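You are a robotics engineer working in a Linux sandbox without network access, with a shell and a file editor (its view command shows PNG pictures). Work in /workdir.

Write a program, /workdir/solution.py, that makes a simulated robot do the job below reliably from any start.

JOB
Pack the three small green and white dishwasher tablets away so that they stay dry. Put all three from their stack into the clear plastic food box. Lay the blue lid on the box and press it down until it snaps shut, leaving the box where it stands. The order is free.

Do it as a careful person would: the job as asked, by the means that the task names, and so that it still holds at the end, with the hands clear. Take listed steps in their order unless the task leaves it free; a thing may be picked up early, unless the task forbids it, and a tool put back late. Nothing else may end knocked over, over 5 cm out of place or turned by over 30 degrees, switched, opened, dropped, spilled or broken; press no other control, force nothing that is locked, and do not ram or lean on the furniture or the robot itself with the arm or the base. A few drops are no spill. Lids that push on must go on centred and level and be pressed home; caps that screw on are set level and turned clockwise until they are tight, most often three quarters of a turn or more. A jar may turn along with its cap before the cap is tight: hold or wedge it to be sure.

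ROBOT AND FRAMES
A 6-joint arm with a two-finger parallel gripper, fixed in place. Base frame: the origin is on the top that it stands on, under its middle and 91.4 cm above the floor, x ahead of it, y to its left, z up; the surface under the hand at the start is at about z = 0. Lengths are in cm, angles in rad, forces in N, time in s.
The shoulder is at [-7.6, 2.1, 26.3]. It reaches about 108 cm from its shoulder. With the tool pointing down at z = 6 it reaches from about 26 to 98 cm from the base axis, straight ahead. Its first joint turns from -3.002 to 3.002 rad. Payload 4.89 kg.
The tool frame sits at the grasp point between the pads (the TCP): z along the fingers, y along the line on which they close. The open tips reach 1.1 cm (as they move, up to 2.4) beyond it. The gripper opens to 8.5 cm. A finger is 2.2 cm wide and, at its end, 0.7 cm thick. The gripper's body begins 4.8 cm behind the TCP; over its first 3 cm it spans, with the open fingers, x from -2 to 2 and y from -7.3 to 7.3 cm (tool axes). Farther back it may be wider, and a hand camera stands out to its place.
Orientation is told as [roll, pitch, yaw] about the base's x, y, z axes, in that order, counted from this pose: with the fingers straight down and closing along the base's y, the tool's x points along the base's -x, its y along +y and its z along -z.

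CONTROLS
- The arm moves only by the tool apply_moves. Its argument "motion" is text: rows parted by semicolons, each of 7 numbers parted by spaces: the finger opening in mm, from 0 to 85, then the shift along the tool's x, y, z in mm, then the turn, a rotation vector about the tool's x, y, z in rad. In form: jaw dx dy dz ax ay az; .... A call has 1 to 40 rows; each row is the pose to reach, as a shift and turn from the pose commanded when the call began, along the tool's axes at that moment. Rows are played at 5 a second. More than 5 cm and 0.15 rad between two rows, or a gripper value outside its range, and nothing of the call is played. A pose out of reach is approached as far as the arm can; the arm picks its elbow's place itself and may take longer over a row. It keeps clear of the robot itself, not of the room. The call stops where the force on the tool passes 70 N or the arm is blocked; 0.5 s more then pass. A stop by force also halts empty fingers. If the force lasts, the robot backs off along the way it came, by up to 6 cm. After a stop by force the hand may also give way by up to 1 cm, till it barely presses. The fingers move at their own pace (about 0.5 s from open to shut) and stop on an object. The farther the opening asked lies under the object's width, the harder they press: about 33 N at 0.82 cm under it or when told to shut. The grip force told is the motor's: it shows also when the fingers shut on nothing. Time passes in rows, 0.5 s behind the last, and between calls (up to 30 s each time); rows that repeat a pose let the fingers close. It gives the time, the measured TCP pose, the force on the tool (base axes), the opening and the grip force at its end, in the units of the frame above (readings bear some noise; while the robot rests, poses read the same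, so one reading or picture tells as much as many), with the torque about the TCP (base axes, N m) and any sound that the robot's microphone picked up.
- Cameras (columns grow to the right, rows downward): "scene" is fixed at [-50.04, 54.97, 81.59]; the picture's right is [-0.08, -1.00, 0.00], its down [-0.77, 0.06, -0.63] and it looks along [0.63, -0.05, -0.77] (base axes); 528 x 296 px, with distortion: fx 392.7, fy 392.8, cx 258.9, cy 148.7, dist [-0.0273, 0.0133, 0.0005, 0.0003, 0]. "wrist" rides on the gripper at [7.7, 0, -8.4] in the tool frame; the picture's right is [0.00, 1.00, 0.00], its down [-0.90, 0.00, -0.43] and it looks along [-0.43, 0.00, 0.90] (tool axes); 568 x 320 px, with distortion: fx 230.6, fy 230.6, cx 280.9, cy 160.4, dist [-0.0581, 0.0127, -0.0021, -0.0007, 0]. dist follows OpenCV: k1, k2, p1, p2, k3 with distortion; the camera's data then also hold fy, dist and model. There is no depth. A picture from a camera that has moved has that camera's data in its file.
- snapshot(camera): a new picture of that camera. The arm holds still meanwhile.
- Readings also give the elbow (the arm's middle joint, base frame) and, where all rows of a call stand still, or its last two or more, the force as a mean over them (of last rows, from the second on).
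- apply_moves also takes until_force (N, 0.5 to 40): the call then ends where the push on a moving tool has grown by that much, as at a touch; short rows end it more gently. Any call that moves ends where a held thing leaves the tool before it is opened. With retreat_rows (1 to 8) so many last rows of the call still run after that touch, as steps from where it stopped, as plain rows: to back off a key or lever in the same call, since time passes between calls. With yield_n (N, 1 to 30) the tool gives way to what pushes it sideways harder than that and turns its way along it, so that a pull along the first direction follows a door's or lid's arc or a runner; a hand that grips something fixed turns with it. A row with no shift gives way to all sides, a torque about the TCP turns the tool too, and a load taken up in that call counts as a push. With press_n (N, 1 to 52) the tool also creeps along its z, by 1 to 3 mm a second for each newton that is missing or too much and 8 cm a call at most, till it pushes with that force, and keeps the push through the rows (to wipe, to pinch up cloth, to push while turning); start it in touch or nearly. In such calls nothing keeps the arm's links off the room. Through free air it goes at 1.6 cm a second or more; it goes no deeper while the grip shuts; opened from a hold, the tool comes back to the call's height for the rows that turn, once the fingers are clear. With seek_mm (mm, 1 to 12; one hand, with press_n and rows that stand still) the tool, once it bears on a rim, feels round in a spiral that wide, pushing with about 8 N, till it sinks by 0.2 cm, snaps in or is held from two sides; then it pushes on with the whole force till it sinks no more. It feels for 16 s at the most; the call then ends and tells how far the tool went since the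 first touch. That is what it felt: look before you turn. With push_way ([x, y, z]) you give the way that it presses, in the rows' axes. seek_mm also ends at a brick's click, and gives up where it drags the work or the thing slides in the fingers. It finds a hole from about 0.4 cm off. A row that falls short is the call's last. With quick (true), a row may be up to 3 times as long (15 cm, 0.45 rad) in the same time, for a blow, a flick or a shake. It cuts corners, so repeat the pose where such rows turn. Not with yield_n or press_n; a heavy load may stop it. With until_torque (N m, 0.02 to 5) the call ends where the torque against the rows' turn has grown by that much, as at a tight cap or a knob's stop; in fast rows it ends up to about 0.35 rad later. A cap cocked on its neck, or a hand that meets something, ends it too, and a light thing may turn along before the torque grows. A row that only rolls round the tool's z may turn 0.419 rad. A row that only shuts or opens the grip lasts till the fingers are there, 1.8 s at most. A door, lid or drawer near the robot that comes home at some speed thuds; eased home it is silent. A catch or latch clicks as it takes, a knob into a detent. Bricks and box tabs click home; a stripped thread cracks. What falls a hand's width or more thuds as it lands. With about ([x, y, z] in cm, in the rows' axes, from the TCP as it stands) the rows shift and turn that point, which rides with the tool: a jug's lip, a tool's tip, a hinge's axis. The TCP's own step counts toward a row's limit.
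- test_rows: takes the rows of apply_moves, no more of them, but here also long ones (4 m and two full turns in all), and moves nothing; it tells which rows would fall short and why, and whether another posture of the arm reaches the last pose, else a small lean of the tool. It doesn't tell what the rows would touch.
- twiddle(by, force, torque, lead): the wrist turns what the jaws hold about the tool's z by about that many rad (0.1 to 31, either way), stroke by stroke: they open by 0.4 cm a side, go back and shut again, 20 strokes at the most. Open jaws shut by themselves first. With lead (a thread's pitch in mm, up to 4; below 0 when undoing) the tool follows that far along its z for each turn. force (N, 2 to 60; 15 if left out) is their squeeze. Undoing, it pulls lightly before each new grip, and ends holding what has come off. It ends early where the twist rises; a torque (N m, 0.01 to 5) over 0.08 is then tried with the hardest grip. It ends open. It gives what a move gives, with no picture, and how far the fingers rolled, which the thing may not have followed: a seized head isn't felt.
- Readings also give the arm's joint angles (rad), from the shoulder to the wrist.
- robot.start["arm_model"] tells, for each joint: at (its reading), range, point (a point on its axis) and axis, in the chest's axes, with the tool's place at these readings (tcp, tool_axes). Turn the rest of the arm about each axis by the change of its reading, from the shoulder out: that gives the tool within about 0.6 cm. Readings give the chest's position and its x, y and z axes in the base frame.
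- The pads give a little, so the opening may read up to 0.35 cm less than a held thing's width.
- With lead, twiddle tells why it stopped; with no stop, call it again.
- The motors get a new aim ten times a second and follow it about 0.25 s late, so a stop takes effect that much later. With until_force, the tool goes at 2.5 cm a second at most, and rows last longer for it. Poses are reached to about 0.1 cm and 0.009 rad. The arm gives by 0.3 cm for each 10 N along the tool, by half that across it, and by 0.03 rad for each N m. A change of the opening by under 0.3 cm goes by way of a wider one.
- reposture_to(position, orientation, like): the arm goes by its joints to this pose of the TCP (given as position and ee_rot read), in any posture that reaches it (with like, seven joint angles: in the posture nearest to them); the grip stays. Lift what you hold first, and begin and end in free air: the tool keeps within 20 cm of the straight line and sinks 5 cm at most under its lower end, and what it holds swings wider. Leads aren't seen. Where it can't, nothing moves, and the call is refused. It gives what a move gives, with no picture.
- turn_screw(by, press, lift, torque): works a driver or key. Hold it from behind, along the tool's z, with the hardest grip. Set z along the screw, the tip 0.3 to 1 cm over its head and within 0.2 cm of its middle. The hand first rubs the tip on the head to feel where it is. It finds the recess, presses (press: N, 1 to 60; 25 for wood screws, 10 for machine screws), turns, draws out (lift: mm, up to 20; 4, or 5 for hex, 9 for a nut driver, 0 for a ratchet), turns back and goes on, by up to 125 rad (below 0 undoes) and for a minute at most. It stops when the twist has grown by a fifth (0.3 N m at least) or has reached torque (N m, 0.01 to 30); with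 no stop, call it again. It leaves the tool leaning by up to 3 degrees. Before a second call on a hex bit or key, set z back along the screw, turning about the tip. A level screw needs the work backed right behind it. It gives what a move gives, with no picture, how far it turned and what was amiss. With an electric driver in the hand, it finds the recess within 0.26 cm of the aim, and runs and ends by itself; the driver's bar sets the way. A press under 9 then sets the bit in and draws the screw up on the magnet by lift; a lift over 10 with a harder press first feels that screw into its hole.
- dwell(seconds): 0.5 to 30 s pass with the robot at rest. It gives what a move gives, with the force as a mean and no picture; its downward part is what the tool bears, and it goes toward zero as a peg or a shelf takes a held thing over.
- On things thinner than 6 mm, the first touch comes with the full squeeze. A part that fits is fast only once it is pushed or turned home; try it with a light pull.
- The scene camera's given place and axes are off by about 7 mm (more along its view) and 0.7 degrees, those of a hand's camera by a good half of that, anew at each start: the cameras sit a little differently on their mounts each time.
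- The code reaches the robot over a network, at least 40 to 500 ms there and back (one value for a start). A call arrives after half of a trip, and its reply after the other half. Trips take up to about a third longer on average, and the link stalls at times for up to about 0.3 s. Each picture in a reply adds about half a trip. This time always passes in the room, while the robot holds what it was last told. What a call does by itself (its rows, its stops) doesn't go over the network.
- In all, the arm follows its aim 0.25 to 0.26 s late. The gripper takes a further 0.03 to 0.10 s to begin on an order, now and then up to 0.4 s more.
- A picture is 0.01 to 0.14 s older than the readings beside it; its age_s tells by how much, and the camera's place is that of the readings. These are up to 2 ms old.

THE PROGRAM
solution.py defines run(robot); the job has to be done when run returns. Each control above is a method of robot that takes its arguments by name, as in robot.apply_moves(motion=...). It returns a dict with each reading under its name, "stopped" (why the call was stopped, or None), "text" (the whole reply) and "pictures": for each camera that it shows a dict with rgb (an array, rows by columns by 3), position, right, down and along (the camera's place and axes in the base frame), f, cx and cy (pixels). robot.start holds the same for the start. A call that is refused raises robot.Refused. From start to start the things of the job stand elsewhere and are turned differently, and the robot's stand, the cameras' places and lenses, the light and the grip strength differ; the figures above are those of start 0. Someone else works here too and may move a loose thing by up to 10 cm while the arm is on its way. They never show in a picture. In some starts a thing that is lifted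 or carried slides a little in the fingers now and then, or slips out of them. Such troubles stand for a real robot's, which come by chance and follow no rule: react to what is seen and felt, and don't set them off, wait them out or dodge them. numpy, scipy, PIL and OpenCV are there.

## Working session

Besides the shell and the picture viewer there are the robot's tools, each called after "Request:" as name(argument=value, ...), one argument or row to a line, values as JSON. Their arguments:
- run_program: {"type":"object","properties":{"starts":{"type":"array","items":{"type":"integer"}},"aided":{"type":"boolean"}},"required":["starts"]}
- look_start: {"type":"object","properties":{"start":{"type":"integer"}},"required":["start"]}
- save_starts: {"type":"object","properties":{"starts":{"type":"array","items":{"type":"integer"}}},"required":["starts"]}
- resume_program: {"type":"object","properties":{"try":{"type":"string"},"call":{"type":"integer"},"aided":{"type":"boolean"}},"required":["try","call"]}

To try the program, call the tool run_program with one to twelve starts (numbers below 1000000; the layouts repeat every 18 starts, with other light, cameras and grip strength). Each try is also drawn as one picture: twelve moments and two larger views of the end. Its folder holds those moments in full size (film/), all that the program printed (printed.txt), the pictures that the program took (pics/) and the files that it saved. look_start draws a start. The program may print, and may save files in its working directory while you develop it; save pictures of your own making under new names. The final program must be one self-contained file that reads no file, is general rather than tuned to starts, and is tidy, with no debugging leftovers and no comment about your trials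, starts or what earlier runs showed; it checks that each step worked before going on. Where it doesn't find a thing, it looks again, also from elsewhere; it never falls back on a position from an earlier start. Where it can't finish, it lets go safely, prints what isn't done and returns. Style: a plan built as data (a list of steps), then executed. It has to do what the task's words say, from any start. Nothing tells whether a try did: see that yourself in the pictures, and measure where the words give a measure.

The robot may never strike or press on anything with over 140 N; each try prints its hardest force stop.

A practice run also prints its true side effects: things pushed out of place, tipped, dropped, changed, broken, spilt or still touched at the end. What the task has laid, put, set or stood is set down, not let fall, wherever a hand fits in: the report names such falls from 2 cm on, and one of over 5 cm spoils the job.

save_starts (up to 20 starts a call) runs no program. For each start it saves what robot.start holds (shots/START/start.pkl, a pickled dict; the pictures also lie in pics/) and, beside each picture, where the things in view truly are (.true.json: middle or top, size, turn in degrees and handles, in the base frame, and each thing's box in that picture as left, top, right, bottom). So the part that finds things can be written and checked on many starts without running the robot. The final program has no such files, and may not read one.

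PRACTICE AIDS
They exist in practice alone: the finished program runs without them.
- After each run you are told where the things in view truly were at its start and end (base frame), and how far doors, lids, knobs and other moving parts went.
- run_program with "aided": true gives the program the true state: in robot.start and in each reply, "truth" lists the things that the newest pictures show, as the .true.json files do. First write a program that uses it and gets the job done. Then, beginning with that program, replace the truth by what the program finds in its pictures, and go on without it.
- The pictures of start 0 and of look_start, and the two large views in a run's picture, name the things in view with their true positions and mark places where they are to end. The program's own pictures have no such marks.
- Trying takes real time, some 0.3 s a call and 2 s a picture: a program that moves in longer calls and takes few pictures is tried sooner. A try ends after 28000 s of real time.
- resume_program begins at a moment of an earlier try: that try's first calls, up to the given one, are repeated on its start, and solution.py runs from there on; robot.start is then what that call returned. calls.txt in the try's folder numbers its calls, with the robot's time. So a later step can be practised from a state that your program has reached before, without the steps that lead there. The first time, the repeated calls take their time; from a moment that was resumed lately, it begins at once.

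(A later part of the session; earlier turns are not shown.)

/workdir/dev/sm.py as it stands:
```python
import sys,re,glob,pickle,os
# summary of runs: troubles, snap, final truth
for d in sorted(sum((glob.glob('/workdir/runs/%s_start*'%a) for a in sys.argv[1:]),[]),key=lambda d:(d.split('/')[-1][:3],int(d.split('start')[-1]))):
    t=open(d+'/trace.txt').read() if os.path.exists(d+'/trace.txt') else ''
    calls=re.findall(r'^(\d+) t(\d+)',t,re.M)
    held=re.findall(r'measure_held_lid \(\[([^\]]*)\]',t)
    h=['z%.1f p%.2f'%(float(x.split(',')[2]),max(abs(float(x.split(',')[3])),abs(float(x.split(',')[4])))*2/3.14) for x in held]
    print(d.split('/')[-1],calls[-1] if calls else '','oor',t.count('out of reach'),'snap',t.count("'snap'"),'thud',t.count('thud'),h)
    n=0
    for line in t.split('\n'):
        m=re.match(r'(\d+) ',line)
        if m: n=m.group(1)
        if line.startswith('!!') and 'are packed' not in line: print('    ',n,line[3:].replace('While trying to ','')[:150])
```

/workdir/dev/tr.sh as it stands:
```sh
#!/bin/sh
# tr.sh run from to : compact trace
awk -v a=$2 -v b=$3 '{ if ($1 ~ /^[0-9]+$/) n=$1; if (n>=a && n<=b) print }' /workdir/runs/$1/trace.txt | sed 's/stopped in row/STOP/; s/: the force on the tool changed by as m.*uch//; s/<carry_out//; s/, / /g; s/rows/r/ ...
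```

Request:
run_program(
  starts=[7,8,9,10,11,12,13,14,15,16,17],
  aided=true,
)

```text
start 7: the program ran to its end; ended at 330 s after 169 calls; force stops 0; side effects: none; picture: runs/021_start7/film.png
truly, at the start (base frame, cm): dishwasher tablet middle [4.0, 40.0, 4.0], turned -90.0 degrees; food box top [-1.5, 52.4, 0.4], turned -157.0 degrees; dishwasher tablet middle [4.0, 40.0, 2.4], turned -90.0 degrees; dishwasher tablet middle [4.0, 40.0, 0.8], turned -90.0 degrees; food box middle [-1.5, 52.4, 3.0], turned -157.0 degrees
truly, at the end (base frame, cm): dishwasher tablet middle [-6.2, 50.3, 1.2], turned -68.0 degrees; food box middle [-1.8, 52.1, 3.0], turned -157.0 degrees; lid middle [-1.8, 52.1, 5.9], turned 23.0 degrees; dinner plate middle [29.5, 58.5, 1.3], turned -90.0 degrees; dishwasher program dial middle [-7.2, 64.8, -13.7], turned to 0.0 degrees (shut 0.0, open 240.0); dishwasher start button middle [-6.3, 36.8, -14.3], slid to -0.0 (shut 0.0, open 0.2); dishwasher power button middle [-6.3, 70.8, -14.3], slid to -0.0 (shut 0.0, open 0.2); dish brush middle [19.5, 27.0, 2.0], turned -87.0 degrees; teacup middle [31.5, 38.5, 3.1], turned 160.0 degrees; cereal bowl middle [25.0, 81.0, 3.4], turned -90.0 degrees
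truly, parts that move: dishwasher program dial turns from 0 (shut) to 240 (open) degrees: 0 at the start, 0 to 0 on the way, 0 at the end; dishwasher power button slides from 0 (shut) to 2 (open) mm: -0 at the start, -0 to -0 on the way, -0 at the end; kitchen scale tare button slides from 0 (shut) to 2 (open) mm: -0 at the start, -0 to -0 on the way, -0 at the end; end drawer slides from 0 (shut) to 420 (open) mm: 0 at the start, 0 to 0 on the way, 0 at the end; dishwasher start button slides from 0 (shut) to 2 (open) mm: -0 at the start, -0 to -0 on the way, -0 at the end; kettle switch turns from 0 (shut) to 14 (open) degrees: 0 at the start, 0 to 0 on the way, 0 at the end; top drawer slides from 0 (shut) to 420 (open) mm: 0 at the start, 0 to 0 on the way, 0 at the end; dial turns from 0 (shut) to 355 (open) degrees: 0 at the start, 0 to 0 on the way, 0 at the end
While trying to lay the lid on the box: the lid is no longer in the fingers.
While trying to lay the lid on the box: the lid did not come down over the box's rim.
The tablets are packed and the lid is shut.

start 8: the program ran to its end; ended at 230 s after 128 calls; force stops 0; side effects: none; picture: runs/021_start8/film.png
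truly, at the start (base frame, cm): dishwasher tablet middle [4.0, 40.0, 4.0], turned -90.0 degrees; food box top [7.2, 53.0, 0.4], turned -88.0 degrees; dishwasher tablet middle [4.0, 40.0, 2.4], turned -90.0 degrees; dishwasher tablet middle [4.0, 40.0, 0.8], turned -90.0 degrees; food box middle [7.2, 53.0, 3.0], turned -88.0 degrees; teacup middle [31.5, 38.5, 3.1], turned 160.0 degrees; mug middle [32.5, 25.0, 4.8], turned 110.0 degrees; dish brush middle [19.5, 27.0, 2.0], turned -87.0 degrees; kettle lid middle [55.1, 63.5, 21.5], turned to -0.0 degrees (shut 0.0, open 82.0); sponge middle [31.5, 10.0, 1.6]; sheet of paper middle [55.0, 28.8, 0.0], its own corners [[42.8, 16.1, 0.1], [64.3, 13.8, 0.1], [67.2, 41.5, 0.0], [45.7, 43.8, 0.0]], 100% lying open; kettle switch middle [45.3, 58.3, 3.8], turned to 0.0 degrees (shut 0.0, open 14.0); dinner plate middle [29.5, 58.5, 1.3], turned -90.0 degrees; kettle middle [55.0, 60.7, 11.4], turned -90.0 degrees
truly, at the end (base frame, cm): dishwasher tablet middle [7.1, 48.5, 1.2], turned 2.0 degrees; food box top [6.8, 52.8, 0.4], turned -88.0 degrees; dishwasher tablet middle [6.8, 56.9, 1.2], turned 2.0 degrees; dishwasher tablet middle [6.9, 52.8, 1.2], turned -179.0 degrees; food box middle [6.8, 52.8, 3.0], turned -88.0 degrees; lid middle [6.8, 52.8, 6.1], turned -88.0 degrees; dinner plate middle [29.5, 58.5, 1.3], turned -90.0 degrees; teacup middle [31.5, 38.5, 3.1], turned 160.0 degrees; dish brush middle [19.5, 27.0, 2.0], turned -87.0 degrees; cereal bowl middle [25.0, 81.0, 3.4], turned -90.0 degrees; kettle switch middle [45.3, 58.3, 3.8], turned to 0.0 degrees (shut 0.0, open 14.0); mug middle [32.5, 25.0, 4.8], turned 110.0 degrees; tumbler middle [41.0, 75.0, 4.6], turned -90.0 degrees
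truly, parts that move: kettle lid turns from 0 (shut) to 82 (open) degrees: -0 at the start, -0 to -0 on the way, -0 at the end; kettle switch turns from 0 (shut) to 14 (open) degrees: 0 at the start, 0 to 0 on the way, 0 at the end; kitchen scale tare button slides from 0 (shut) to 2 (open) mm: -0 at the start, -0 to -0 on the way, -0 at the end; end drawer slides from 0 (shut) to 420 (open) mm: 0 at the start, 0 to 0 on the way, 0 at the end; dial turns from 0 (shut) to 355 (open) degrees: 0 at the start, 0 to 0 on the way, 0 at the end
While trying to put tablet 3 of 3 into the box: the fingers closed to 1.4 cm, not on the tablet.
The tablets are packed and the lid is shut.

start 9: the program ran to its end; ended at 224 s after 114 calls; force stops 0; side effects: none; picture: runs/021_start9/film.png
truly, at the start (base frame, cm): dishwasher tablet middle [4.0, 45.0, 4.0], turned -90.0 degrees; food box top [2.0, 64.0, 0.4], turned 76.0 degrees; dishwasher tablet middle [4.0, 45.0, 2.4], turned -90.0 degrees; dishwasher tablet middle [4.0, 45.0, 0.8], turned -90.0 degrees; food box middle [2.0, 64.0, 3.0], turned 76.0 degrees
truly, at the end (base frame, cm): food box middle [2.5, 64.5, 3.0], turned 76.0 degrees; lid middle [2.5, 64.5, 5.9], turned 76.0 degrees; dinner plate middle [29.5, 63.5, 1.3], turned -90.0 degrees; cereal bowl middle [25.0, 86.0, 3.4], turned -90.0 degrees
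truly, parts that move: dishwasher program dial turns from 0 (shut) to 240 (open) degrees: 0 at the start, 0 to 0 on the way, 0 at the end; kitchen scale tare button slides from 0 (shut) to 2 (open) mm: -0 at the start, -0 to -0 on the way, -0 at the end; end drawer slides from 0 (shut) to 420 (open) mm: 0 at the start, 0 to 0 on the way, 0 at the end; kettle switch turns from 0 (shut) to 14 (open) degrees: 0 at the start, 0 to 0 on the way, 0 at the end
The tablets are packed and the lid is shut.

start 10: the program ran to its end; ended at 196 s after 104 calls; force stops 0; side effects: none; picture: runs/021_start10/film.png
truly, at the start (base frame, cm): dishwasher tablet middle [4.0, 45.0, 4.0], turned -90.0 degrees; food box top [3.0, 62.3, 0.4], turned -72.0 degrees; dishwasher tablet middle [4.0, 45.0, 2.4], turned -90.0 degrees; dishwasher tablet middle [4.0, 45.0, 0.8], turned -90.0 degrees; food box middle [3.0, 62.3, 3.0], turned -72.0 degrees; dish brush middle [19.5, 32.0, 2.0], turned -87.0 degrees; teacup middle [31.5, 43.5, 3.1], turned 160.0 degrees; dinner plate middle [29.5, 63.5, 1.3], turned -90.0 degrees
truly, at the end (base frame, cm): dishwasher tablet middle [4.3, 57.2, 1.2], turned -163.0 degrees; food box top [2.7, 61.9, 0.4], turned -72.0 degrees; dishwasher tablet middle [1.4, 66.4, 1.2], turned -160.0 degrees; dishwasher tablet middle [3.0, 61.9, 1.2], turned -162.0 degrees; food box middle [2.7, 61.9, 3.0], turned -72.0 degrees; lid middle [2.7, 61.9, 5.9], turned -72.0 degrees; dinner plate middle [29.5, 63.5, 1.3], turned -90.0 degrees; cereal bowl middle [25.0, 86.0, 3.4], turned -90.0 degrees; teacup middle [31.5, 43.5, 3.1], turned 160.0 degrees; dish brush middle [19.5, 32.0, 2.0], turned -87.0 degrees
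truly, parts that move: kitchen scale tare button slides from 0 (shut) to 2 (open) mm: -0 at the start, -0 to -0 on the way, -0 at the end; end drawer slides from 0 (shut) to 420 (open) mm: 0 at the start, 0 to 0 on the way, 0 at the end; dial turns from 0 (shut) to 355 (open) degrees: 0 at the start, 0 to 0 on the way, 0 at the end; top drawer slides from 0 (shut) to 420 (open) mm: 0 at the start, 0 to 0 on the way, 0 at the end; kettle switch turns from 0 (shut) to 14 (open) degrees: 0 at the start, 0 to 0 on the way, 0 at the end
The tablets are packed and the lid is shut.

start 11: the program ran to its end; ended at 211 s after 112 calls; force stops 0; side effects: none; picture: runs/021_start11/film.png
truly, at the start (base frame, cm): dishwasher tablet middle [4.0, 45.0, 4.0], turned -90.0 degrees; food box top [0.2, 64.2, 0.4], turned -151.0 degrees; dishwasher tablet middle [4.0, 45.0, 2.4], turned -90.0 degrees; dishwasher tablet middle [4.0, 45.0, 0.8], turned -90.0 degrees; food box middle [0.2, 64.2, 3.0], turned -151.0 degrees
truly, at the end (base frame, cm): dishwasher tablet middle [-3.3, 61.7, 1.2], turned -60.0 degrees; food box middle [0.9, 64.2, 3.0], turned -151.0 degrees; lid middle [0.9, 64.2, 5.9], turned 29.0 degrees; dinner plate middle [29.5, 63.5, 1.3], turned -90.0 degrees; cereal bowl middle [25.0, 86.0, 3.4], turned -90.0 degrees; dishwasher program dial middle [-7.2, 69.8, -13.7], turned to 0.0 degrees (shut 0.0, open 240.0); dishwasher power button middle [-6.3, 75.8, -14.3], slid to -0.0 (shut 0.0, open 0.2); teacup middle [31.5, 43.5, 3.1], turned 160.0 degrees; dish brush middle [19.5, 32.0, 2.0], turned -87.0 degrees
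truly, parts that move: dishwasher program dial turns from 0 (shut) to 240 (open) degrees: 0 at the start, 0 to 0 on the way, 0 at the end; dishwasher power button slides from 0 (shut) to 2 (open) mm: -0 at the start, -0 to -0 on the way, -0 at the end; kitchen scale tare button slides from 0 (shut) to 2 (open) mm: -0 at the start, -0 to -0 on the way, -0 at the end; end drawer slides from 0 (shut) to 420 (open) mm: 0 at the start, 0 to 0 on the way, 0 at the end; dishwasher start button slides from 0 (shut) to 2 (open) mm: -0 at the start, -0 to -0 on the way, -0 at the end; top drawer slides from 0 (shut) to 420 (open) mm: 0 at the start, 0 to 0 on the way, 0 at the end; kettle switch turns from 0 (shut) to 14 (open) degrees: 0 at the start, 0 to 0 on the way, 0 at the end
The tablets are packed and the lid is shut.

start 12: the program ran to its end; ended at 290 s after 159 calls; force stops 0; side effects: none; picture: runs/021_start12/film.png
truly, at the start (base frame, cm): dishwasher tablet middle [4.0, 40.0, 4.0], turned -90.0 degrees; food box top [6.1, 62.2, 0.4], turned -113.0 degrees; dishwasher tablet middle [4.0, 40.0, 2.4], turned -90.0 degrees; dishwasher tablet middle [4.0, 40.0, 0.8], turned -90.0 degrees; food box middle [6.1, 62.2, 3.0], turned -113.0 degrees; kettle lid middle [55.1, 63.5, 21.5], turned to -0.0 degrees (shut 0.0, open 82.0); teacup middle [31.5, 38.5, 3.1], turned 160.0 degrees; kettle switch middle [45.3, 58.3, 3.8], turned to 0.0 degrees (shut 0.0, open 14.0); dinner plate middle [29.5, 58.5, 1.3], turned -90.0 degrees; mug middle [32.5, 25.0, 4.8], turned 110.0 degrees; kettle middle [55.0, 60.7, 11.4], turned -90.0 degrees; dish brush middle [19.5, 27.0, 2.0], turned -87.0 degrees; tumbler middle [41.0, 75.0, 4.6],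 turned -90.0 degrees
truly, at the end (base frame, cm): dishwasher tablet middle [8.4, 66.6, 1.2], turned -23.0 degrees; food box middle [6.6, 62.2, 3.0], turned -113.0 degrees; lid middle [6.6, 62.2, 5.9], turned 67.0 degrees; dinner plate middle [29.5, 58.5, 1.3], turned -90.0 degrees; cereal bowl middle [25.0, 81.0, 3.4], turned -90.0 degrees; teacup middle [31.5, 38.5, 3.1], turned 160.0 degrees; tumbler middle [41.0, 75.0, 4.6], turned -90.0 degrees; kettle switch middle [45.3, 58.3, 3.8], turned to 0.0 degrees (shut 0.0, open 14.0); teaspoon middle [24.0, 93.0, 0.7], turned 7.0 degrees
truly, parts that move: kettle lid turns from 0 (shut) to 82 (open) degrees: -0 at the start, -0 to -0 on the way, -0 at the end; kettle switch turns from 0 (shut) to 14 (open) degrees: 0 at the start, 0 to 0 on the way, 0 at the end; kitchen scale tare button slides from 0 (shut) to 2 (open) mm: -0 at the start, -0 to -0 on the way, -0 at the end; end drawer slides from 0 (shut) to 420 (open) mm: 0 at the start, 0 to 0 on the way, 0 at the end
While trying to put tablet 3 of 3 into the box: the fingers closed to 1.4 cm, not on the tablet.
While trying to put tablet 3 of 3 into the box: the tablet is no longer in the fingers.
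The tablets are packed and the lid is shut.

start 13: the program ran to its end; ended at 211 s after 110 calls; force stops 0; side effects: none; picture: runs/021_start13/film.png
truly, at the start (base frame, cm): dishwasher tablet middle [4.0, 45.0, 4.0], turned -90.0 degrees; food box top [6.9, 64.0, 0.4], turned -175.0 degrees; dishwasher tablet middle [4.0, 45.0, 2.4], turned -90.0 degrees; dishwasher tablet middle [4.0, 45.0, 0.8], turned -90.0 degrees; food box middle [6.9, 64.0, 3.0], turned -175.0 degrees; dish brush middle [19.5, 32.0, 2.0], turned -87.0 degrees
truly, at the end (base frame, cm): dishwasher tablet middle [2.7, 63.2, 1.2], turned -84.0 degrees; food box middle [7.6, 63.8, 3.0], turned -175.0 degrees; lid middle [7.6, 63.8, 5.9], turned 5.0 degrees; dinner plate middle [29.5, 63.5, 1.3], turned -90.0 degrees; cereal bowl middle [25.0, 86.0, 3.4], turned -90.0 degrees; teacup middle [31.5, 43.5, 3.1], turned 160.0 degrees; dish brush middle [19.5, 32.0, 2.0], turned -87.0 degrees; dishwasher program dial middle [-7.2, 69.8, -13.7], turned to 0.0 degrees (shut 0.0, open 240.0); kettle switch middle [45.4, 63.2, 3.8], turned to 0.0 degrees (shut 0.0, open 14.0); tumbler middle [41.0, 80.0, 4.6], turned -90.0 degrees; dishwasher power button middle [-6.3, 75.8, -14.3], slid to -0.0 (shut 0.0, open 0.2)
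truly, parts that move: dishwasher program dial turns from 0 (shut) to 240 (open) degrees: 0 at the start, 0 to 0 on the way, 0 at the end; dishwasher power button slides from 0 (shut) to 2 (open) mm: -0 at the start, -0 to -0 on the way, -0 at the end; kitchen scale tare button slides from 0 (shut) to 2 (open) mm: -0 at the start, -0 to -0 on the way, -0 at the end; end drawer slides from 0 (shut) to 420 (open) mm: 0 at the start, 0 to 0 on the way, 0 at the end; kettle switch turns from 0 (shut) to 14 (open) degrees: 0 at the start, 0 to 0 on the way, 0 at the end
The tablets are packed and the lid is shut.

start 14: the program ran to its end; ended at 211 s after 119 calls; force stops 0; side effects: none; picture: runs/021_start14/film.png
truly, at the start (base frame, cm): dishwasher tablet middle [31.1, 32.5, 4.0], turned -135.0 degrees; food box top [46.7, 50.3, 0.4], turned 90.0 degrees; dishwasher tablet middle [31.1, 32.5, 2.4], turned -135.0 degrees; dishwasher tablet middle [31.1, 32.5, 0.8], turned -135.0 degrees; food box middle [46.7, 50.3, 3.0], turned 90.0 degrees
truly, at the end (base frame, cm): dishwasher tablet middle [46.6, 54.4, 1.2], turned -178.0 degrees; food box middle [46.4, 49.8, 3.0], turned 90.0 degrees; lid middle [46.4, 49.8, 5.9], turned -90.0 degrees; cereal bowl middle [74.9, 46.7, 3.4], turned -135.0 degrees; dinner plate middle [62.2, 27.6, 1.3], turned -135.0 degrees; dishwasher program dial middle [40.7, 58.0, -13.7], turned to 0.0 degrees (shut 0.0, open 240.0); dishwasher power button middle [45.5, 61.6, -14.3], slid to -0.0 (shut 0.0, open 0.2); teaspoon middle [82.7, 55.9, 0.7], turned -38.0 degrees; teacup middle [49.5, 12.0, 3.1], turned 115.0 degrees; tumbler middle [82.0, 31.1, 4.6], turned -135.0 degrees
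truly, parts that move: dishwasher program dial turns from 0 (shut) to 240 (open) degrees: 0 at the start, 0 to 0 on the way, 0 at the end; dishwasher power button slides from 0 (shut) to 2 (open) mm: -0 at the start, -0 to -0 on the way, -0 at the end; kitchen scale tare button slides from 0 (shut) to 2 (open) mm: -0 at the start, -0 to -0 on the way, -0 at the end; end drawer slides from 0 (shut) to 420 (open) mm: 0 at the start, 0 to 0 on the way, 0 at the end; dial turns from 0 (shut) to 355 (open) degrees: 0 at the start, 0 to 0 on the way, 0 at the end; top drawer slides from 0 (shut) to 420 (open) mm: 0 at the start, 0 to 0 on the way, 0 at the end; kettle switch turns from 0 (shut) to 14 (open) degrees: 0 at the start, 0 to 0 on the way, 0 at the end
The tablets are packed and the lid is shut.

start 15: the program ran to its end; ended at 249 s after 117 calls; force stops 0; side effects: none; picture: runs/021_start15/film.png
truly, at the start (base frame, cm): dishwasher tablet middle [4.0, 40.0, 4.0], turned -90.0 degrees; food box top [7.0, 58.3, 0.4], turned 97.0 degrees; dishwasher tablet middle [4.0, 40.0, 2.4], turned -90.0 degrees; dishwasher tablet middle [4.0, 40.0, 0.8], turned -90.0 degrees; food box middle [7.0, 58.3, 3.0], turned 97.0 degrees; teacup middle [31.5, 38.5, 3.1], turned 160.0 degrees; dinner plate middle [29.5, 58.5, 1.3], turned -90.0 degrees; dish brush middle [19.5, 27.0, 2.0], turned -87.0 degrees; mug middle [32.5, 25.0, 4.8], turned 110.0 degrees
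truly, at the end (base frame, cm): food box middle [6.7, 57.9, 3.0], turned 96.0 degrees; lid middle [6.7, 57.9, 5.9], turned -84.0 degrees; dinner plate middle [29.5, 58.5, 1.3], turned -90.0 degrees; cereal bowl middle [25.0, 81.0, 3.4], turned -90.0 degrees; teacup middle [31.5, 38.5, 3.1], turned 160.0 degrees; dishwasher program dial middle [-7.2, 64.8, -13.7], turned to 0.0 degrees (shut 0.0, open 240.0); dish brush middle [19.5, 27.0, 2.0], turned -87.0 degrees; kettle switch middle [45.4, 58.2, 3.8], turned to 0.0 degrees (shut 0.0, open 14.0); tumbler middle [41.0, 75.0, 4.6], turned -90.0 degrees
truly, parts that move: dishwasher program dial turns from 0 (shut) to 240 (open) degrees: 0 at the start, 0 to 0 on the way, 0 at the end; kitchen scale tare button slides from 0 (shut) to 2 (open) mm: -0 at the start, -0 to -0 on the way, -0 at the end; end drawer slides from 0 (shut) to 420 (open) mm: 0 at the start, 0 to 0 on the way, 0 at the end; dial turns from 0 (shut) to 355 (open) degrees: 0 at the start, 0 to 0 on the way, 0 at the end; kettle switch turns from 0 (shut) to 14 (open) degrees: 0 at the start, 0 to 0 on the way, 0 at the end; top drawer slides from 0 (shut) to 420 (open) mm: 0 at the start, 0 to 0 on the way, 0 at the end
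While trying to lay the lid on the box: the lid is no longer in the fingers.
The tablets are packed and the lid is shut.

start 16: the program ran to its end; ended at 205 s after 107 calls; force stops 0; side effects: none; picture: runs/021_start16/film.png
truly, at the start (base frame, cm): dishwasher tablet middle [4.0, 40.0, 4.0], turned -90.0 degrees; food box top [-0.1, 53.0, 0.4], turned -161.0 degrees; dishwasher tablet middle [4.0, 40.0, 2.4], turned -90.0 degrees; dishwasher tablet middle [4.0, 40.0, 0.8], turned -90.0 degrees; food box middle [-0.1, 53.0, 3.0], turned -161.0 degrees; teacup middle [31.5, 38.5, 3.1], turned 160.0 degrees; kettle lid middle [55.1, 63.4, 21.5], turned to -0.0 degrees (shut 0.0, open 82.0); kettle switch middle [45.4, 58.2, 3.8], turned to 0.0 degrees (shut 0.0, open 14.0); mug middle [32.5, 25.0, 4.8], turned 110.0 degrees; kettle middle [55.0, 60.6, 11.4], turned -90.0 degrees; dinner plate middle [29.5, 58.5, 1.3], turned -90.0 degrees; sheet of paper middle [55.0, 28.8, 0.0], its own corners [[42.8, 16.0, 0.1], [64.3, 13.8, 0.1], [67.2, 41.5, 0.0], [45.7, 43.8, 0.0]], 100% lying open; dish brush middle [19.5, 27.0, 2.0], turned -87.0 degrees; kettle base middle [55.0, 63.8, 1.2], turned -90.0 degrees; tumbler middle [41.0, 75.0, 4.6], turned -90.0 degrees; sponge middle [31.5, 10.0, 1.6]
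truly, at the end (base frame, cm): dishwasher tablet middle [4.6, 54.3, 1.2], turned -72.0 degrees; food box middle [0.3, 52.8, 3.0], turned -161.0 degrees; lid middle [0.3, 52.8, 5.9], turned 19.0 degrees; dinner plate middle [29.5, 58.5, 1.3], turned -90.0 degrees; teacup middle [31.5, 38.5, 3.1], turned 160.0 degrees; cereal bowl middle [25.0, 81.0, 3.4], turned -90.0 degrees; dish brush middle [19.5, 27.0, 2.0], turned -87.0 degrees
truly, parts that move: kettle lid turns from 0 (shut) to 82 (open) degrees: -0 at the start, -0 to -0 on the way, -0 at the end; kettle switch turns from 0 (shut) to 14 (open) degrees: 0 at the start, 0 to 0 on the way, 0 at the end; kitchen scale tare button slides from 0 (shut) to 2 (open) mm: -0 at the start, -0 to -0 on the way, -0 at the end; end drawer slides from 0 (shut) to 420 (open) mm: 0 at the start, 0 to 0 on the way, 0 at the end
The tablets are packed and the lid is shut.

start 17: the program ran to its end; ended at 206 s after 112 calls; force stops 0; side effects: none; picture: runs/021_start17/film.png
truly, at the start (base frame, cm): dishwasher tablet middle [31.1, 25.5, 4.0], turned -135.0 degrees; food box top [41.8, 46.3, 0.4], turned 157.0 degrees; dishwasher tablet middle [31.1, 25.5, 2.4], turned -135.0 degrees; dishwasher tablet middle [31.1, 25.5, 0.8], turned -135.0 degrees; food box middle [41.8, 46.3, 3.0], turned 157.0 degrees
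truly, at the end (base frame, cm): food box middle [42.2, 45.8, 3.0], turned 156.0 degrees; lid middle [42.2, 45.8, 6.1], turned 156.0 degrees; dishwasher program dial middle [40.7, 50.9, -13.7], turned to 0.0 degrees (shut 0.0, open 240.0); cereal bowl middle [74.9, 39.6, 3.4], turned -135.0 degrees; dinner plate middle [62.2, 20.5, 1.3], turned -135.0 degrees
truly, parts that move: dishwasher program dial turns from 0 (shut) to 240 (open) degrees: 0 at the start, 0 to 0 on the way, 0 at the end; kitchen scale tare button slides from 0 (shut) to 2 (open) mm: -0 at the start, -0 to -0 on the way, -0 at the end; end drawer slides from 0 (shut) to 420 (open) mm: 0 at the start, 0 to 0 on the way, 0 at the end; dial turns from 0 (shut) to 355 (open) degrees: 0 at the start, 0 to 0 on the way, 0 at the end; dishwasher start button slides from 0 (shut) to 2 (open) mm: -0 at the start, -0 to -0 on the way, -0 at the end; top drawer slides from 0 (shut) to 420 (open) mm: 0 at the start, 0 to 0 on the way, 0 at the end; kettle switch turns from 0 (shut) to 14 (open) degrees: 0 at the start, 0 to 0 on the way, 0 at the end
The tablets are packed and the lid is shut.
```

```bash
cd /workdir; python3 dev/sm.py 021
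```

```text
021_start7 ('169', '330') oor 0 snap 1 thud 0 ['z-0.5 p0.04', 'z-0.5 p0.02', 'z-0.4 p0.01', 'z-0.4 p0.01']
     91 lay the lid on the box: the lid is no longer in the fingers.
     121 lay the lid on the box: the lid did not come down over the box's rim.
021_start8 ('128', '230') oor 0 snap 1 thud 0 ['z-0.6 p0.01', 'z-0.6 p0.01']
     63 put tablet 3 of 3 into the box: the fingers closed to 1.4 cm, not on the tablet.
021_start9 ('114', '224') oor 0 snap 1 thud 0 ['z-1.4 p0.09', 'z-1.4 p0.10']
021_start10 ('104', '196') oor 0 snap 1 thud 0 ['z-0.6 p0.00', 'z-0.6 p0.00']
021_start11 ('112', '211') oor 0 snap 1 thud 0 ['z-0.6 p0.01', 'z-0.5 p0.01']
021_start12 ('159', '290') oor 0 snap 1 thud 0 ['z-0.7 p0.01', 'z-0.7 p0.00']
     65 put tablet 3 of 3 into the box: the fingers closed to 1.4 cm, not on the tablet.
     81 put tablet 3 of 3 into the box: the tablet is no longer in the fingers.
021_start13 ('110', '211') oor 0 snap 1 thud 0 ['z-0.8 p0.01', 'z-0.9 p0.01']
021_start14 ('119', '211') oor 0 snap 1 thud 0 ['z-0.5 p0.02', 'z-0.5 p0.01']
021_start15 ('117', '249') oor 0 snap 1 thud 0 ['z-0.9 p0.04', 'z-0.9 p0.04']
     78 lay the lid on the box: the lid is no longer in the fingers.
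021_start16 ('107', '205') oor 0 snap 1 thud 0 ['z-0.5 p0.01', 'z-0.5 p0.01']
021_start17 ('112', '206') oor 0 snap 1 thud 0 ['z-1.0 p0.04', 'z-1.0 p0.04']
```

```bash
cd /workdir; cl() { grep -v "see_box\|settle" | sed 's/dish \[[^]]*\] [-0-9.]* t[0-9]* | //g; s/<lay_lid//; s/<hook_lid_on//; s/move<//; s/<<genexpr>//' | cut -c1-175; }; dev/tr.sh 021_start7 84 135 400 | cl; echo; dev/tr.sh 021_start15 75 86 400 | cl
```

```text
84 t155 travel<pick_up_lid 17 r  [3.81 72.79 9.96] [0.005 -0.005 -1.571] [-0.7 -0.3 0.8] 5.82 0.1  
85 t160 pick_up_lid 20 r 3 [3.74 72.82 2.47] [0.005 -0.005 -1.571] [-0.5 0.3 0.1] 5.82 0.2  
87 t163 ease_onto_tab<pick_up_lid 11 r  [3.86 73.68 2.41] [0.002 0.003 -1.579] [-0.1 -0.1 -0.2] 5.82 0.0  
88 t166 ease_onto_tab<pick_up_lid 7 r  [3.98 73.92 2.53] [0.002 0.002 -1.579] [0.6 -0.5 -0.2] 5.0 5.4  
89 t167 grasp<pick_up_lid 4 r  [3.97 73.92 2.52] [0.002 0.002 -1.579] [0.4 0.4 0.3] 5.0 28.8  
90 t168 carry_lid 2 r  [3.97 73.92 3.47] [0.002 0.002 -1.579] [0.0 0.0 -0.7] 5.0 29.1  
91 t172 carry_lid 18 r  [8.13 59.81 9.71] [-0.092 -0.086 -0.135] [-0.4 0.4 -0.7] 3.79 0.0 STOP 14: the held thing left the tool; the command 
!! While trying to lay the lid on the box: the lid is no longer in the fingers.
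92 t174 rise<recover 7 r  [8.22 59.76 20.01] [-0.092 -0.086 -0.135] [0.0 0.3 0.0] 3.79 0.1  
93 t176 travel<locate 8 r  [2.6 82.87 21.9] [-0.002 -0.003 0.026] [-0.7 0.9 0.2] 3.79 0.1  
94 PIC 20 wrist food [-1.8 52.3 3.0] -157.0 t0 | lid [0.5 67.5 1.8] -37.0 t0
     see_lid (0.30 67.52 1.90 y-37.2 t0.0)
95 t179 travel<locate 8 r  [1.38 68.77 14.91] [-0.002 0.0 0.921] [-1.6 0.3 0.3] 3.79 0.2  
96 PIC 21 wrist food [-1.8 52.3 3.0] -157.0 t0 | lid [0.5 67.5 1.8] -37.0 t0
     see_lid (0.39 67.44 1.90 y-37.3 t0.0)
97 t182 travel<locate 10 r  [-3.53 56.08 12.48] [0.002 0.002 1.974] [0.5 -0.1 -0.1] 3.79 0.1  
98 PIC 22 wrist food [-1.8 52.3 3.0] -157.0 t0 | lid [0.5 67.5 1.8] -37.0 t0
     check_box ['(-0.15 0.14 1.32 y89.4 t0.0)' '(-4.73 0.02 1.22 y88.8 t0.0)' '(4.49 0.03 1.21 y88.8 t0.0)']
99 t185 travel<locate 10 r  [1.4 68.75 15.04] [-0.002 0.005 0.923] [0.6 1.0 0.6] 3.79 0.1  
100 PIC 23 wrist food [-1.8 52.3 3.0] -157.0 t0 | lid [0.5 67.5 1.8] -37.0 t0
     see_lid (0.40 67.45 1.90 y-37.3 t0.0)
101 t187 set_opening<pick_up_lid 3 r  [1.39 68.74 15.05] [-0.002 0.004 0.923] [0.1 0.3 -0.4] 5.8 0.0  
102 t191 travel<pick_up_lid 15 r  [-7.61 73.65 10.21] [0.002 0.005 2.493] [0.0 -0.5 -0.3] 5.8 0.1  
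103 t195 pick_up_lid 20 r 3 [-7.55 73.68 2.48] [0.002 0.003 2.493] [-0.2 -0.1 0.3] 5.8 0.0  
105 t199 ease_onto_tab<pick_up_lid 11 r  [-6.87 72.79 2.45] [-0.004 -0.004 2.492] [0.4 -0.7 0.4] 5.8 0.1  
106 t201 ease_onto_tab<pick_up_lid 7 r  [-6.72 72.72 2.45] [-0.004 -0.004 2.492] [0.6 -0.3 0.5] 4.99 4.5  
107 t203 grasp<pick_up_lid 4 r  [-6.72 72.66 2.46] [-0.004 -0.004 2.492] [0.3 0.5 0.1] 4.99 29.2  
108 t206 carry_lid 10 r  [-6.62 72.7 11.24] [-0.004 -0.004 2.492] [0.4 -0.4 0.2] 4.99 28.5  
109 t208 carry_lid 11 r  [-9.26 47.8 13.88] [-0.134 -0.122 -2.728] [-0.2 -0.5 -0.3] 4.99 28.7  
110 PIC 24 wrist food [-1.8 52.3 3.0] -157.0 t0 | lid [-1.2 51.5 12.2] 24.0 t10
     measure_held_lid ([-8.973 -0.105 -0.517 -0.001 0.059 -3.135] '(-1.23 51.51 12.29 y23.4 t8.9)')
111 t210 move 4 r  [-8.89 48.07 11.07] [-0.168 -0.117 -2.731] [-0.2 0.8 -0.8] 4.99 28.4  
115 t216 follow 15 r 1.2 [-9.12 48.11 9.52] [-0.168 -0.119 -2.732] [0.6 0.6 -0.8] 4.99 28.9  
116 t218 follow 5 r 3 [-9.7 47.77 9.43] [-0.168 -0.119 -2.732] [1.1 0.5 0.2] 4.99 28.7  
117 t221 follow 12 r 1.2 [-10.18 47.9 7.68] [-0.169 -0.01 -2.747] [0.3 -0.7 -1.0] 4.99 28.9 STOP 12  
118 t223 follow 5 r 3 [-10.51 48.42 7.63] [-0.167 -0.002 -2.747] [0.1 -0.2 -0.5] 4.99 28.9  
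119 t225 follow 12 r 1.2 [-10.58 48.63 7.31] [-0.103 -0.002 -2.751] [0.9 0.2 0.3] 4.99 29.0 STOP 7 a 
120 t228 follow 19 r 1.2 [-10.59 48.8 7.06] [-0.077 0.0 -2.753] [-0.2 -1.8 2.1] 4.99 28.8 STOP 8 a 
121 PIC 25 wrist food [-2.3 52.4 3.0] -157.0 t0 | lid [-2.3 52.4 6.5] 23.0 t4
     measure_held_lid ([-8.925 -0.098 -0.508 0.002 0.039 -3.134] '(-2.38 52.31 6.56 y22.7 t3.0)')
!! While trying to lay the lid on the box: the lid did not come down over the box's rim.
122 t230 carry_lid<put_back 6 r  [-10.58 48.72 11.34] [-0.077 -0.002 -2.753] [0.0 0.3 0.3] 4.99 28.9  
123 t234 carry_lid<put_back 15 r  [0.93 91.2 10.93] [-0.026 0.002 1.892] [0.6 0.0 -0.1] 4.99 28.8  
124 t238 put_back<recover 20 r 2 [0.9 91.4 3.03] [-0.026 0.002 1.892] [-1.1 0.7 0.2] 4.99 29.0  
125 t241 put_back<recover 11 r 1.5 [0.97 91.4 2.53] [-0.026 0.002 1.892] [-0.7 0.2 -0.6] 4.99 28.4 STOP 9 a 
126 t243 release<let_go<put_back 6 r  [0.96 91.4 2.51] [-0.024 0.002 1.892] [0.5 -0.3 0.8] 5.49 0.0  
127 t246 let_go<put_back 9 r  [0.52 91.63 12.5] [-0.026 0.0 1.892] [-0.4 -0.4 0.0] 5.49 0.1  
128 t247 rise<recover 5 r  [0.52 90.07 20.01] [-0.026 0.002 1.892] [-0.2 -0.2 -0.7] 5.49 0.0  
129 t250 travel<locate 12 r  [5.09 82.89 21.87] [0.003 0.002 -3.115] [0.7 0.7 -0.9] 5.49 0.0  
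130 PIC 26 wrist food [-2.3 52.4 3.0] -157.0 t0 | lid [3.9 82.9 1.8] -71.0 t0
     see_lid (3.83 82.81 1.90 y-71.4 t0.0)
131 t252 travel<locate 4 r  [1.98 82.23 14.82] [0.0 -0.002 -2.814] [-0.2 0.4 0.2] 5.49 0.0  
132 PIC 27 wrist food [-2.3 52.4 3.0] -157.0 t0 | lid [3.9 82.9 1.8] -71.0 t0
     see_lid (3.84 82.81 1.90 y-71.3 t0.0)
133 t256 travel<locate 13 r  [-3.68 56.23 12.4] [-0.002 0.002 1.969] [0.2 -0.2 -0.3] 5.49 0.1  
134 PIC 28 wrist food [-2.3 52.4 3.0] -157.0 t0 | lid [3.9 82.9 1.8] -71.0 t0
     check_box ['(-0.14 0.14 1.36 y89.4 t0.0)' '(-4.77 0.02 1.16 y88.9 t0.0)' '(4.53 0.03 1.15 y88.7 t0.0)']
135 t260 travel<locate 13 r  [2.2 82.22 15.06] [0.003 -0.002 -2.815] [-0.6 0.6 -0.1] 5.49 0.0  

75 t159 ease_onto_tab<pick_up_lid 11 r  [3.99 73.89 2.47] [-0.002 0.0 -1.571] [-0.8 0.1 0.6] 5.8 0.1  
76 t161 ease_onto_tab<pick_up_lid 7 r  [3.91 74.13 2.47] [0.007 -0.005 -1.573] [-0.1 0.2 0.1] 5.01 9.6  
77 t163 grasp<pick_up_lid 4 r  [3.91 74.13 2.48] [0.007 -0.005 -1.573] [-0.3 -0.9 0.5] 5.01 24.8  
78 t166 carry_lid 10 r  [3.98 74.22 11.12] [0.007 -0.005 -1.573] [0.9 -0.5 -0.3] 3.82 0.0 STOP 10: the held thing left the tool; the command 
!! While trying to lay the lid on the box: the lid is no longer in the fingers.
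79 t168 rise<recover 6 r  [3.88 74.33 20.1] [0.007 -0.004 -1.573] [0.5 0.2 -0.6] 3.82 0.1  
80 t172 travel<locate 14 r  [2.7 82.95 22.06] [0.003 0.0 0.026] [0.4 -0.3 -0.3] 3.82 0.0  
81 PIC 18 wrist food [7.0 58.3 3.0] 97.0 t0 | lid [4.0 83.3 1.8] -90.0 t0
     see_lid (3.92 83.17 1.90 y89.7 t0.0)
82 t174 travel<locate 4 r  [5.56 83.11 14.96] [0.0 0.0 -0.001] [-0.5 -0.3 0.3] 3.82 0.0  
83 PIC 19 wrist food [7.0 58.3 3.0] 97.0 t0 | lid [4.0 83.3 1.8] -90.0 t0
     see_lid (3.95 83.21 1.90 y89.7 t0.0)
84 t177 travel<locate 9 r  [11.48 58.54 12.45] [0.002 -0.002 0.114] [-0.1 -0.1 0.2] 3.82 0.1  
85 PIC 20 wrist food [7.0 58.3 3.0] 97.0 t0 | lid [4.0 83.3 1.8] -90.0 t0
     check_box ['(-0.02 -0.03 1.43 y89.6 t0.0)' '(-4.70 -0.01 1.21 y88.4 t0.0)' '(4.62 0.03 1.20 y89.6 t0.0)']
86 t180 travel<locate 9 r  [5.7 83.08 14.84] [0.0 0.004 -0.003] [0.3 -0.3 -0.2] 3.82 0.0  
```

```bash
cd /workdir; cl() { grep -v "see_box\|settle" | sed 's/| food.*//; s/<pack_tablet//; s/move<//; s/<<genexpr>//' | cut -c1-195; }; dev/tr.sh 021_start12 56 100 400 | cl
```

```text
56 t94 travel<locate 3 r  [2.04 63.76 12.4] [0.0 0.0 2.737] [0.9 1.3 0.2] 3.14 0.1  
57 PIC 14 wrist dish [4.4 58.3 1.2] -23.0 t0 | dish [7.7 66.0 1.2] -24.0 t0 | dish [4.0 40.0 0.8] -90.0 t0 
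     check_box ['(4.10 0.00 1.32 y89.5 t0.0)' '(-4.19 0.02 1.19 y89.8 t0.0)']
58 t96 set_opening<pick_up_tablet 3 r  [2.04 63.75 12.39] [0.0 0.0 2.737] [-0.5 0.3 0.4] 4.27 0.0  
59 t99 travel<locate 12 r  [3.84 39.99 10.4] [0.0 0.003 1.566] [0.2 -0.4 -1.2] 4.27 0.0  
60 PIC 15 wrist dish [4.4 58.3 1.2] -23.0 t0 | dish [7.7 66.0 1.2] -24.0 t0 | dish [4.0 40.0 0.8] -90.0 t0 
     see_tablet ['(4.02 40.00 0.92 y-89.9 t0.0)(3.6 2.6 1.6)']
61 t102 pick_up_tablet 2 r  [3.84 39.99 10.4] [0.0 0.003 1.566] [1.0 -0.2 0.3] 4.27 0.1  
63 t107 pick_up_tablet 19 r 3 [4.1 39.9 2.85] [0.0 0.004 1.574] [-0.7 0.5 -0.3] 4.27 0.1  
64 t109 grasp<pick_up_tablet 4 r  [4.1 39.89 2.85] [0.0 0.004 1.574] [-0.2 1.2 -0.1] 1.44 0.0  
65 t110 set_opening<grasp<pick_up_tablet 3 r  [4.1 39.89 2.85] [0.0 0.004 1.574] [0.3 0.2 0.0] 2.46 0.1  
!! While trying to put tablet 3 of 3 into the box: the fingers closed to 1.4 cm not on the tablet.
66 t113 rise<recover 10 r  [4.01 40.09 19.8] [0.0 0.0 1.575] [0.9 -0.5 1.0] 2.46 0.1  
67 t116 travel<locate 14 r  [4.85 62.06 21.98] [-0.002 0.002 -0.005] [-0.2 -0.2 -0.3] 2.46 0.1  
68 PIC 16 wrist dish [4.4 58.3 1.2] -23.0 t0 | dish [7.7 66.0 1.2] -24.0 t0 | dish [-2.6 39.4 0.8] -79.0 t0 
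69 t118 travel<locate 5 r  [10.28 60.41 12.31] [0.0 0.004 -0.395] [0.2 -0.5 0.0] 2.46 0.1  
70 PIC 17 wrist dish [4.4 58.3 1.2] -23.0 t0 | dish [7.7 66.0 1.2] -24.0 t0 | dish [-2.6 39.4 0.8] -79.0 t0 
     check_box ['(4.10 0.04 1.34 y89.4 t0.0)' '(-4.18 0.01 1.26 y89.9 t0.0)']
71 t120 set_opening<pick_up_tablet 3 r  [10.26 60.41 12.31] [0.0 0.003 -0.393] [-0.8 0.2 -0.3] 4.23 0.1  
72 t123 travel<locate 12 r  [4.12 39.97 10.12] [-0.002 0.002 -1.567] [0.6 -0.1 0.3] 4.23 0.1  
73 PIC 18 wrist dish [4.4 58.3 1.2] -23.0 t0 | dish [7.7 66.0 1.2] -24.0 t0 | dish [-2.6 39.4 0.8] -79.0 t0 
     see_tablet ['(-2.64 39.35 0.74 y-79.0 t0.0)(3.6 2.6 1.6)']
74 t127 travel<locate 5 r  [-2.42 39.4 9.95] [0.002 0.002 -1.372] [-0.1 0.0 -0.3] 4.23 0.1  
75 PIC 19 wrist dish [4.4 58.3 1.2] -23.0 t0 | dish [7.7 66.0 1.2] -24.0 t0 | dish [-2.6 39.4 0.8] -79.0 t0 
     see_tablet ['(-2.63 39.45 0.97 y-78.9 t0.0)(3.6 2.6 1.6)']
76 t129 pick_up_tablet 2 r  [-2.41 39.42 10.04] [0.002 0.002 -1.374] [0.6 0.1 -0.4] 4.23 0.0  
78 t134 pick_up_tablet 19 r 3 [-2.72 39.45 2.87] [0.002 0.002 -1.374] [0.5 0.2 0.4] 4.23 0.1  
79 t136 grasp<pick_up_tablet 4 r  [-2.73 39.44 2.85] [-0.002 -0.004 -1.378] [0.1 -0.5 -0.3] 2.61 34.6  
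80 t138 pick_up_tablet 6 r  [-2.71 39.36 11.65] [-0.002 -0.004 -1.378] [-0.3 0.1 0.2] 2.61 34.8  
81 t140 travel<locate 9 r  [6.27 54.02 12.21] [-0.009 0.0 -0.695] [0.4 -0.2 0.5] 1.44 0.1 STOP 7: the held thing left the tool; the commande 
!! While trying to put tablet 3 of 3 into the box: the tablet is no longer in the fingers.
82 t142 rise<recover 5 r  [6.12 53.91 19.98] [-0.009 0.0 -0.696] [0.0 0.1 0.3] 1.44 0.1  
83 t144 travel<locate 7 r  [4.66 62.19 22.03] [-0.005 0.0 -0.004] [-0.3 0.5 -0.3] 1.44 0.0  
84 PIC 20 wrist dish [4.4 58.3 1.2] -23.0 t0 | dish [7.7 66.0 1.2] -24.0 t0 | dish [-0.6 43.4 0.8] -70.0 t0 
85 t146 travel<locate 5 r  [10.22 60.33 12.4] [0.002 0.002 -0.403] [-0.1 1.0 0.3] 1.44 0.1  
86 PIC 21 wrist dish [4.4 58.3 1.2] -23.0 t0 | dish [7.7 66.0 1.2] -24.0 t0 | dish [-0.6 43.4 0.8] -70.0 t0 
     check_box ['(4.10 0.03 1.31 y89.5 t0.0)' '(-4.18 0.01 1.25 y89.9 t0.0)']
87 t148 set_opening<pick_up_tablet 3 r  [10.22 60.33 12.41] [0.002 0.002 -0.402] [0.9 -0.4 0.0] 4.27 0.1  
88 t150 travel<locate 10 r  [-2.64 39.3 10.48] [0.0 -0.002 -1.382] [-0.3 -0.4 0.6] 4.27 0.0  
89 PIC 22 wrist dish [4.4 58.3 1.2] -23.0 t0 | dish [7.7 66.0 1.2] -24.0 t0 | dish [-0.6 43.4 0.8] -70.0 t0 
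     see_tablet ['(-0.63 43.44 0.99 y-69.8 t0.0)(3.6 2.6 1.6)']
90 t154 travel<locate 5 r  [-0.68 43.4 10.26] [0.0 -0.002 -1.227] [-0.2 0.2 -0.5] 4.27 0.2  
91 PIC 23 wrist dish [4.4 58.3 1.2] -23.0 t0 | dish [7.7 66.0 1.2] -24.0 t0 | dish [-0.6 43.4 0.8] -70.0 t0 
     see_tablet ['(-0.60 43.47 0.99 y-69.5 t0.0)(3.6 2.6 1.6)']
92 t156 pick_up_tablet 2 r  [-0.64 43.49 10.28] [0.0 -0.002 -1.218] [0.1 -0.4 -0.2] 4.27 0.1  
93 t161 pick_up_tablet 19 r 3 [-0.63 43.48 2.97] [0.0 -0.002 -1.218] [-0.7 0.0 0.5] 4.27 0.1  
94 t163 grasp<pick_up_tablet 4 r  [-0.63 43.48 3.0] [0.0 -0.002 -1.218] [-0.2 -0.2 0.6] 2.57 34.6  
95 t164 pick_up_tablet 6 r  [-0.65 43.44 11.53] [0.0 -0.002 -1.218] [0.2 0.3 0.0] 2.57 34.5  
96 t167 travel<locate 8 r  [10.36 60.22 12.57] [-0.004 0.0 -0.405] [-0.1 0.1 -0.7] 2.57 34.8  
97 PIC 24 wrist dish [4.4 58.3 1.2] -23.0 t0 | dish [7.7 66.0 1.2] -24.0 t0 | dish [10.4 60.2 10.4] -23.0 t0 
     check_box ['(-4.17 0.00 1.30 y89.9 t0.0)' '(4.10 0.05 1.34 y89.1 t0.0)']
     free_slot 0.0
98 t168 travel<put_in_box 3 r  [6.14 61.95 11.43] [-0.002 0.0 -0.405] [-0.7 -0.6 -0.1] 2.57 35.2  
100 t173 put_in_box 18 r 3 [6.06 62.26 4.59] [-0.002 0.0 -0.405] [0.4 -0.2 0.0] 2.57 34.2  
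```

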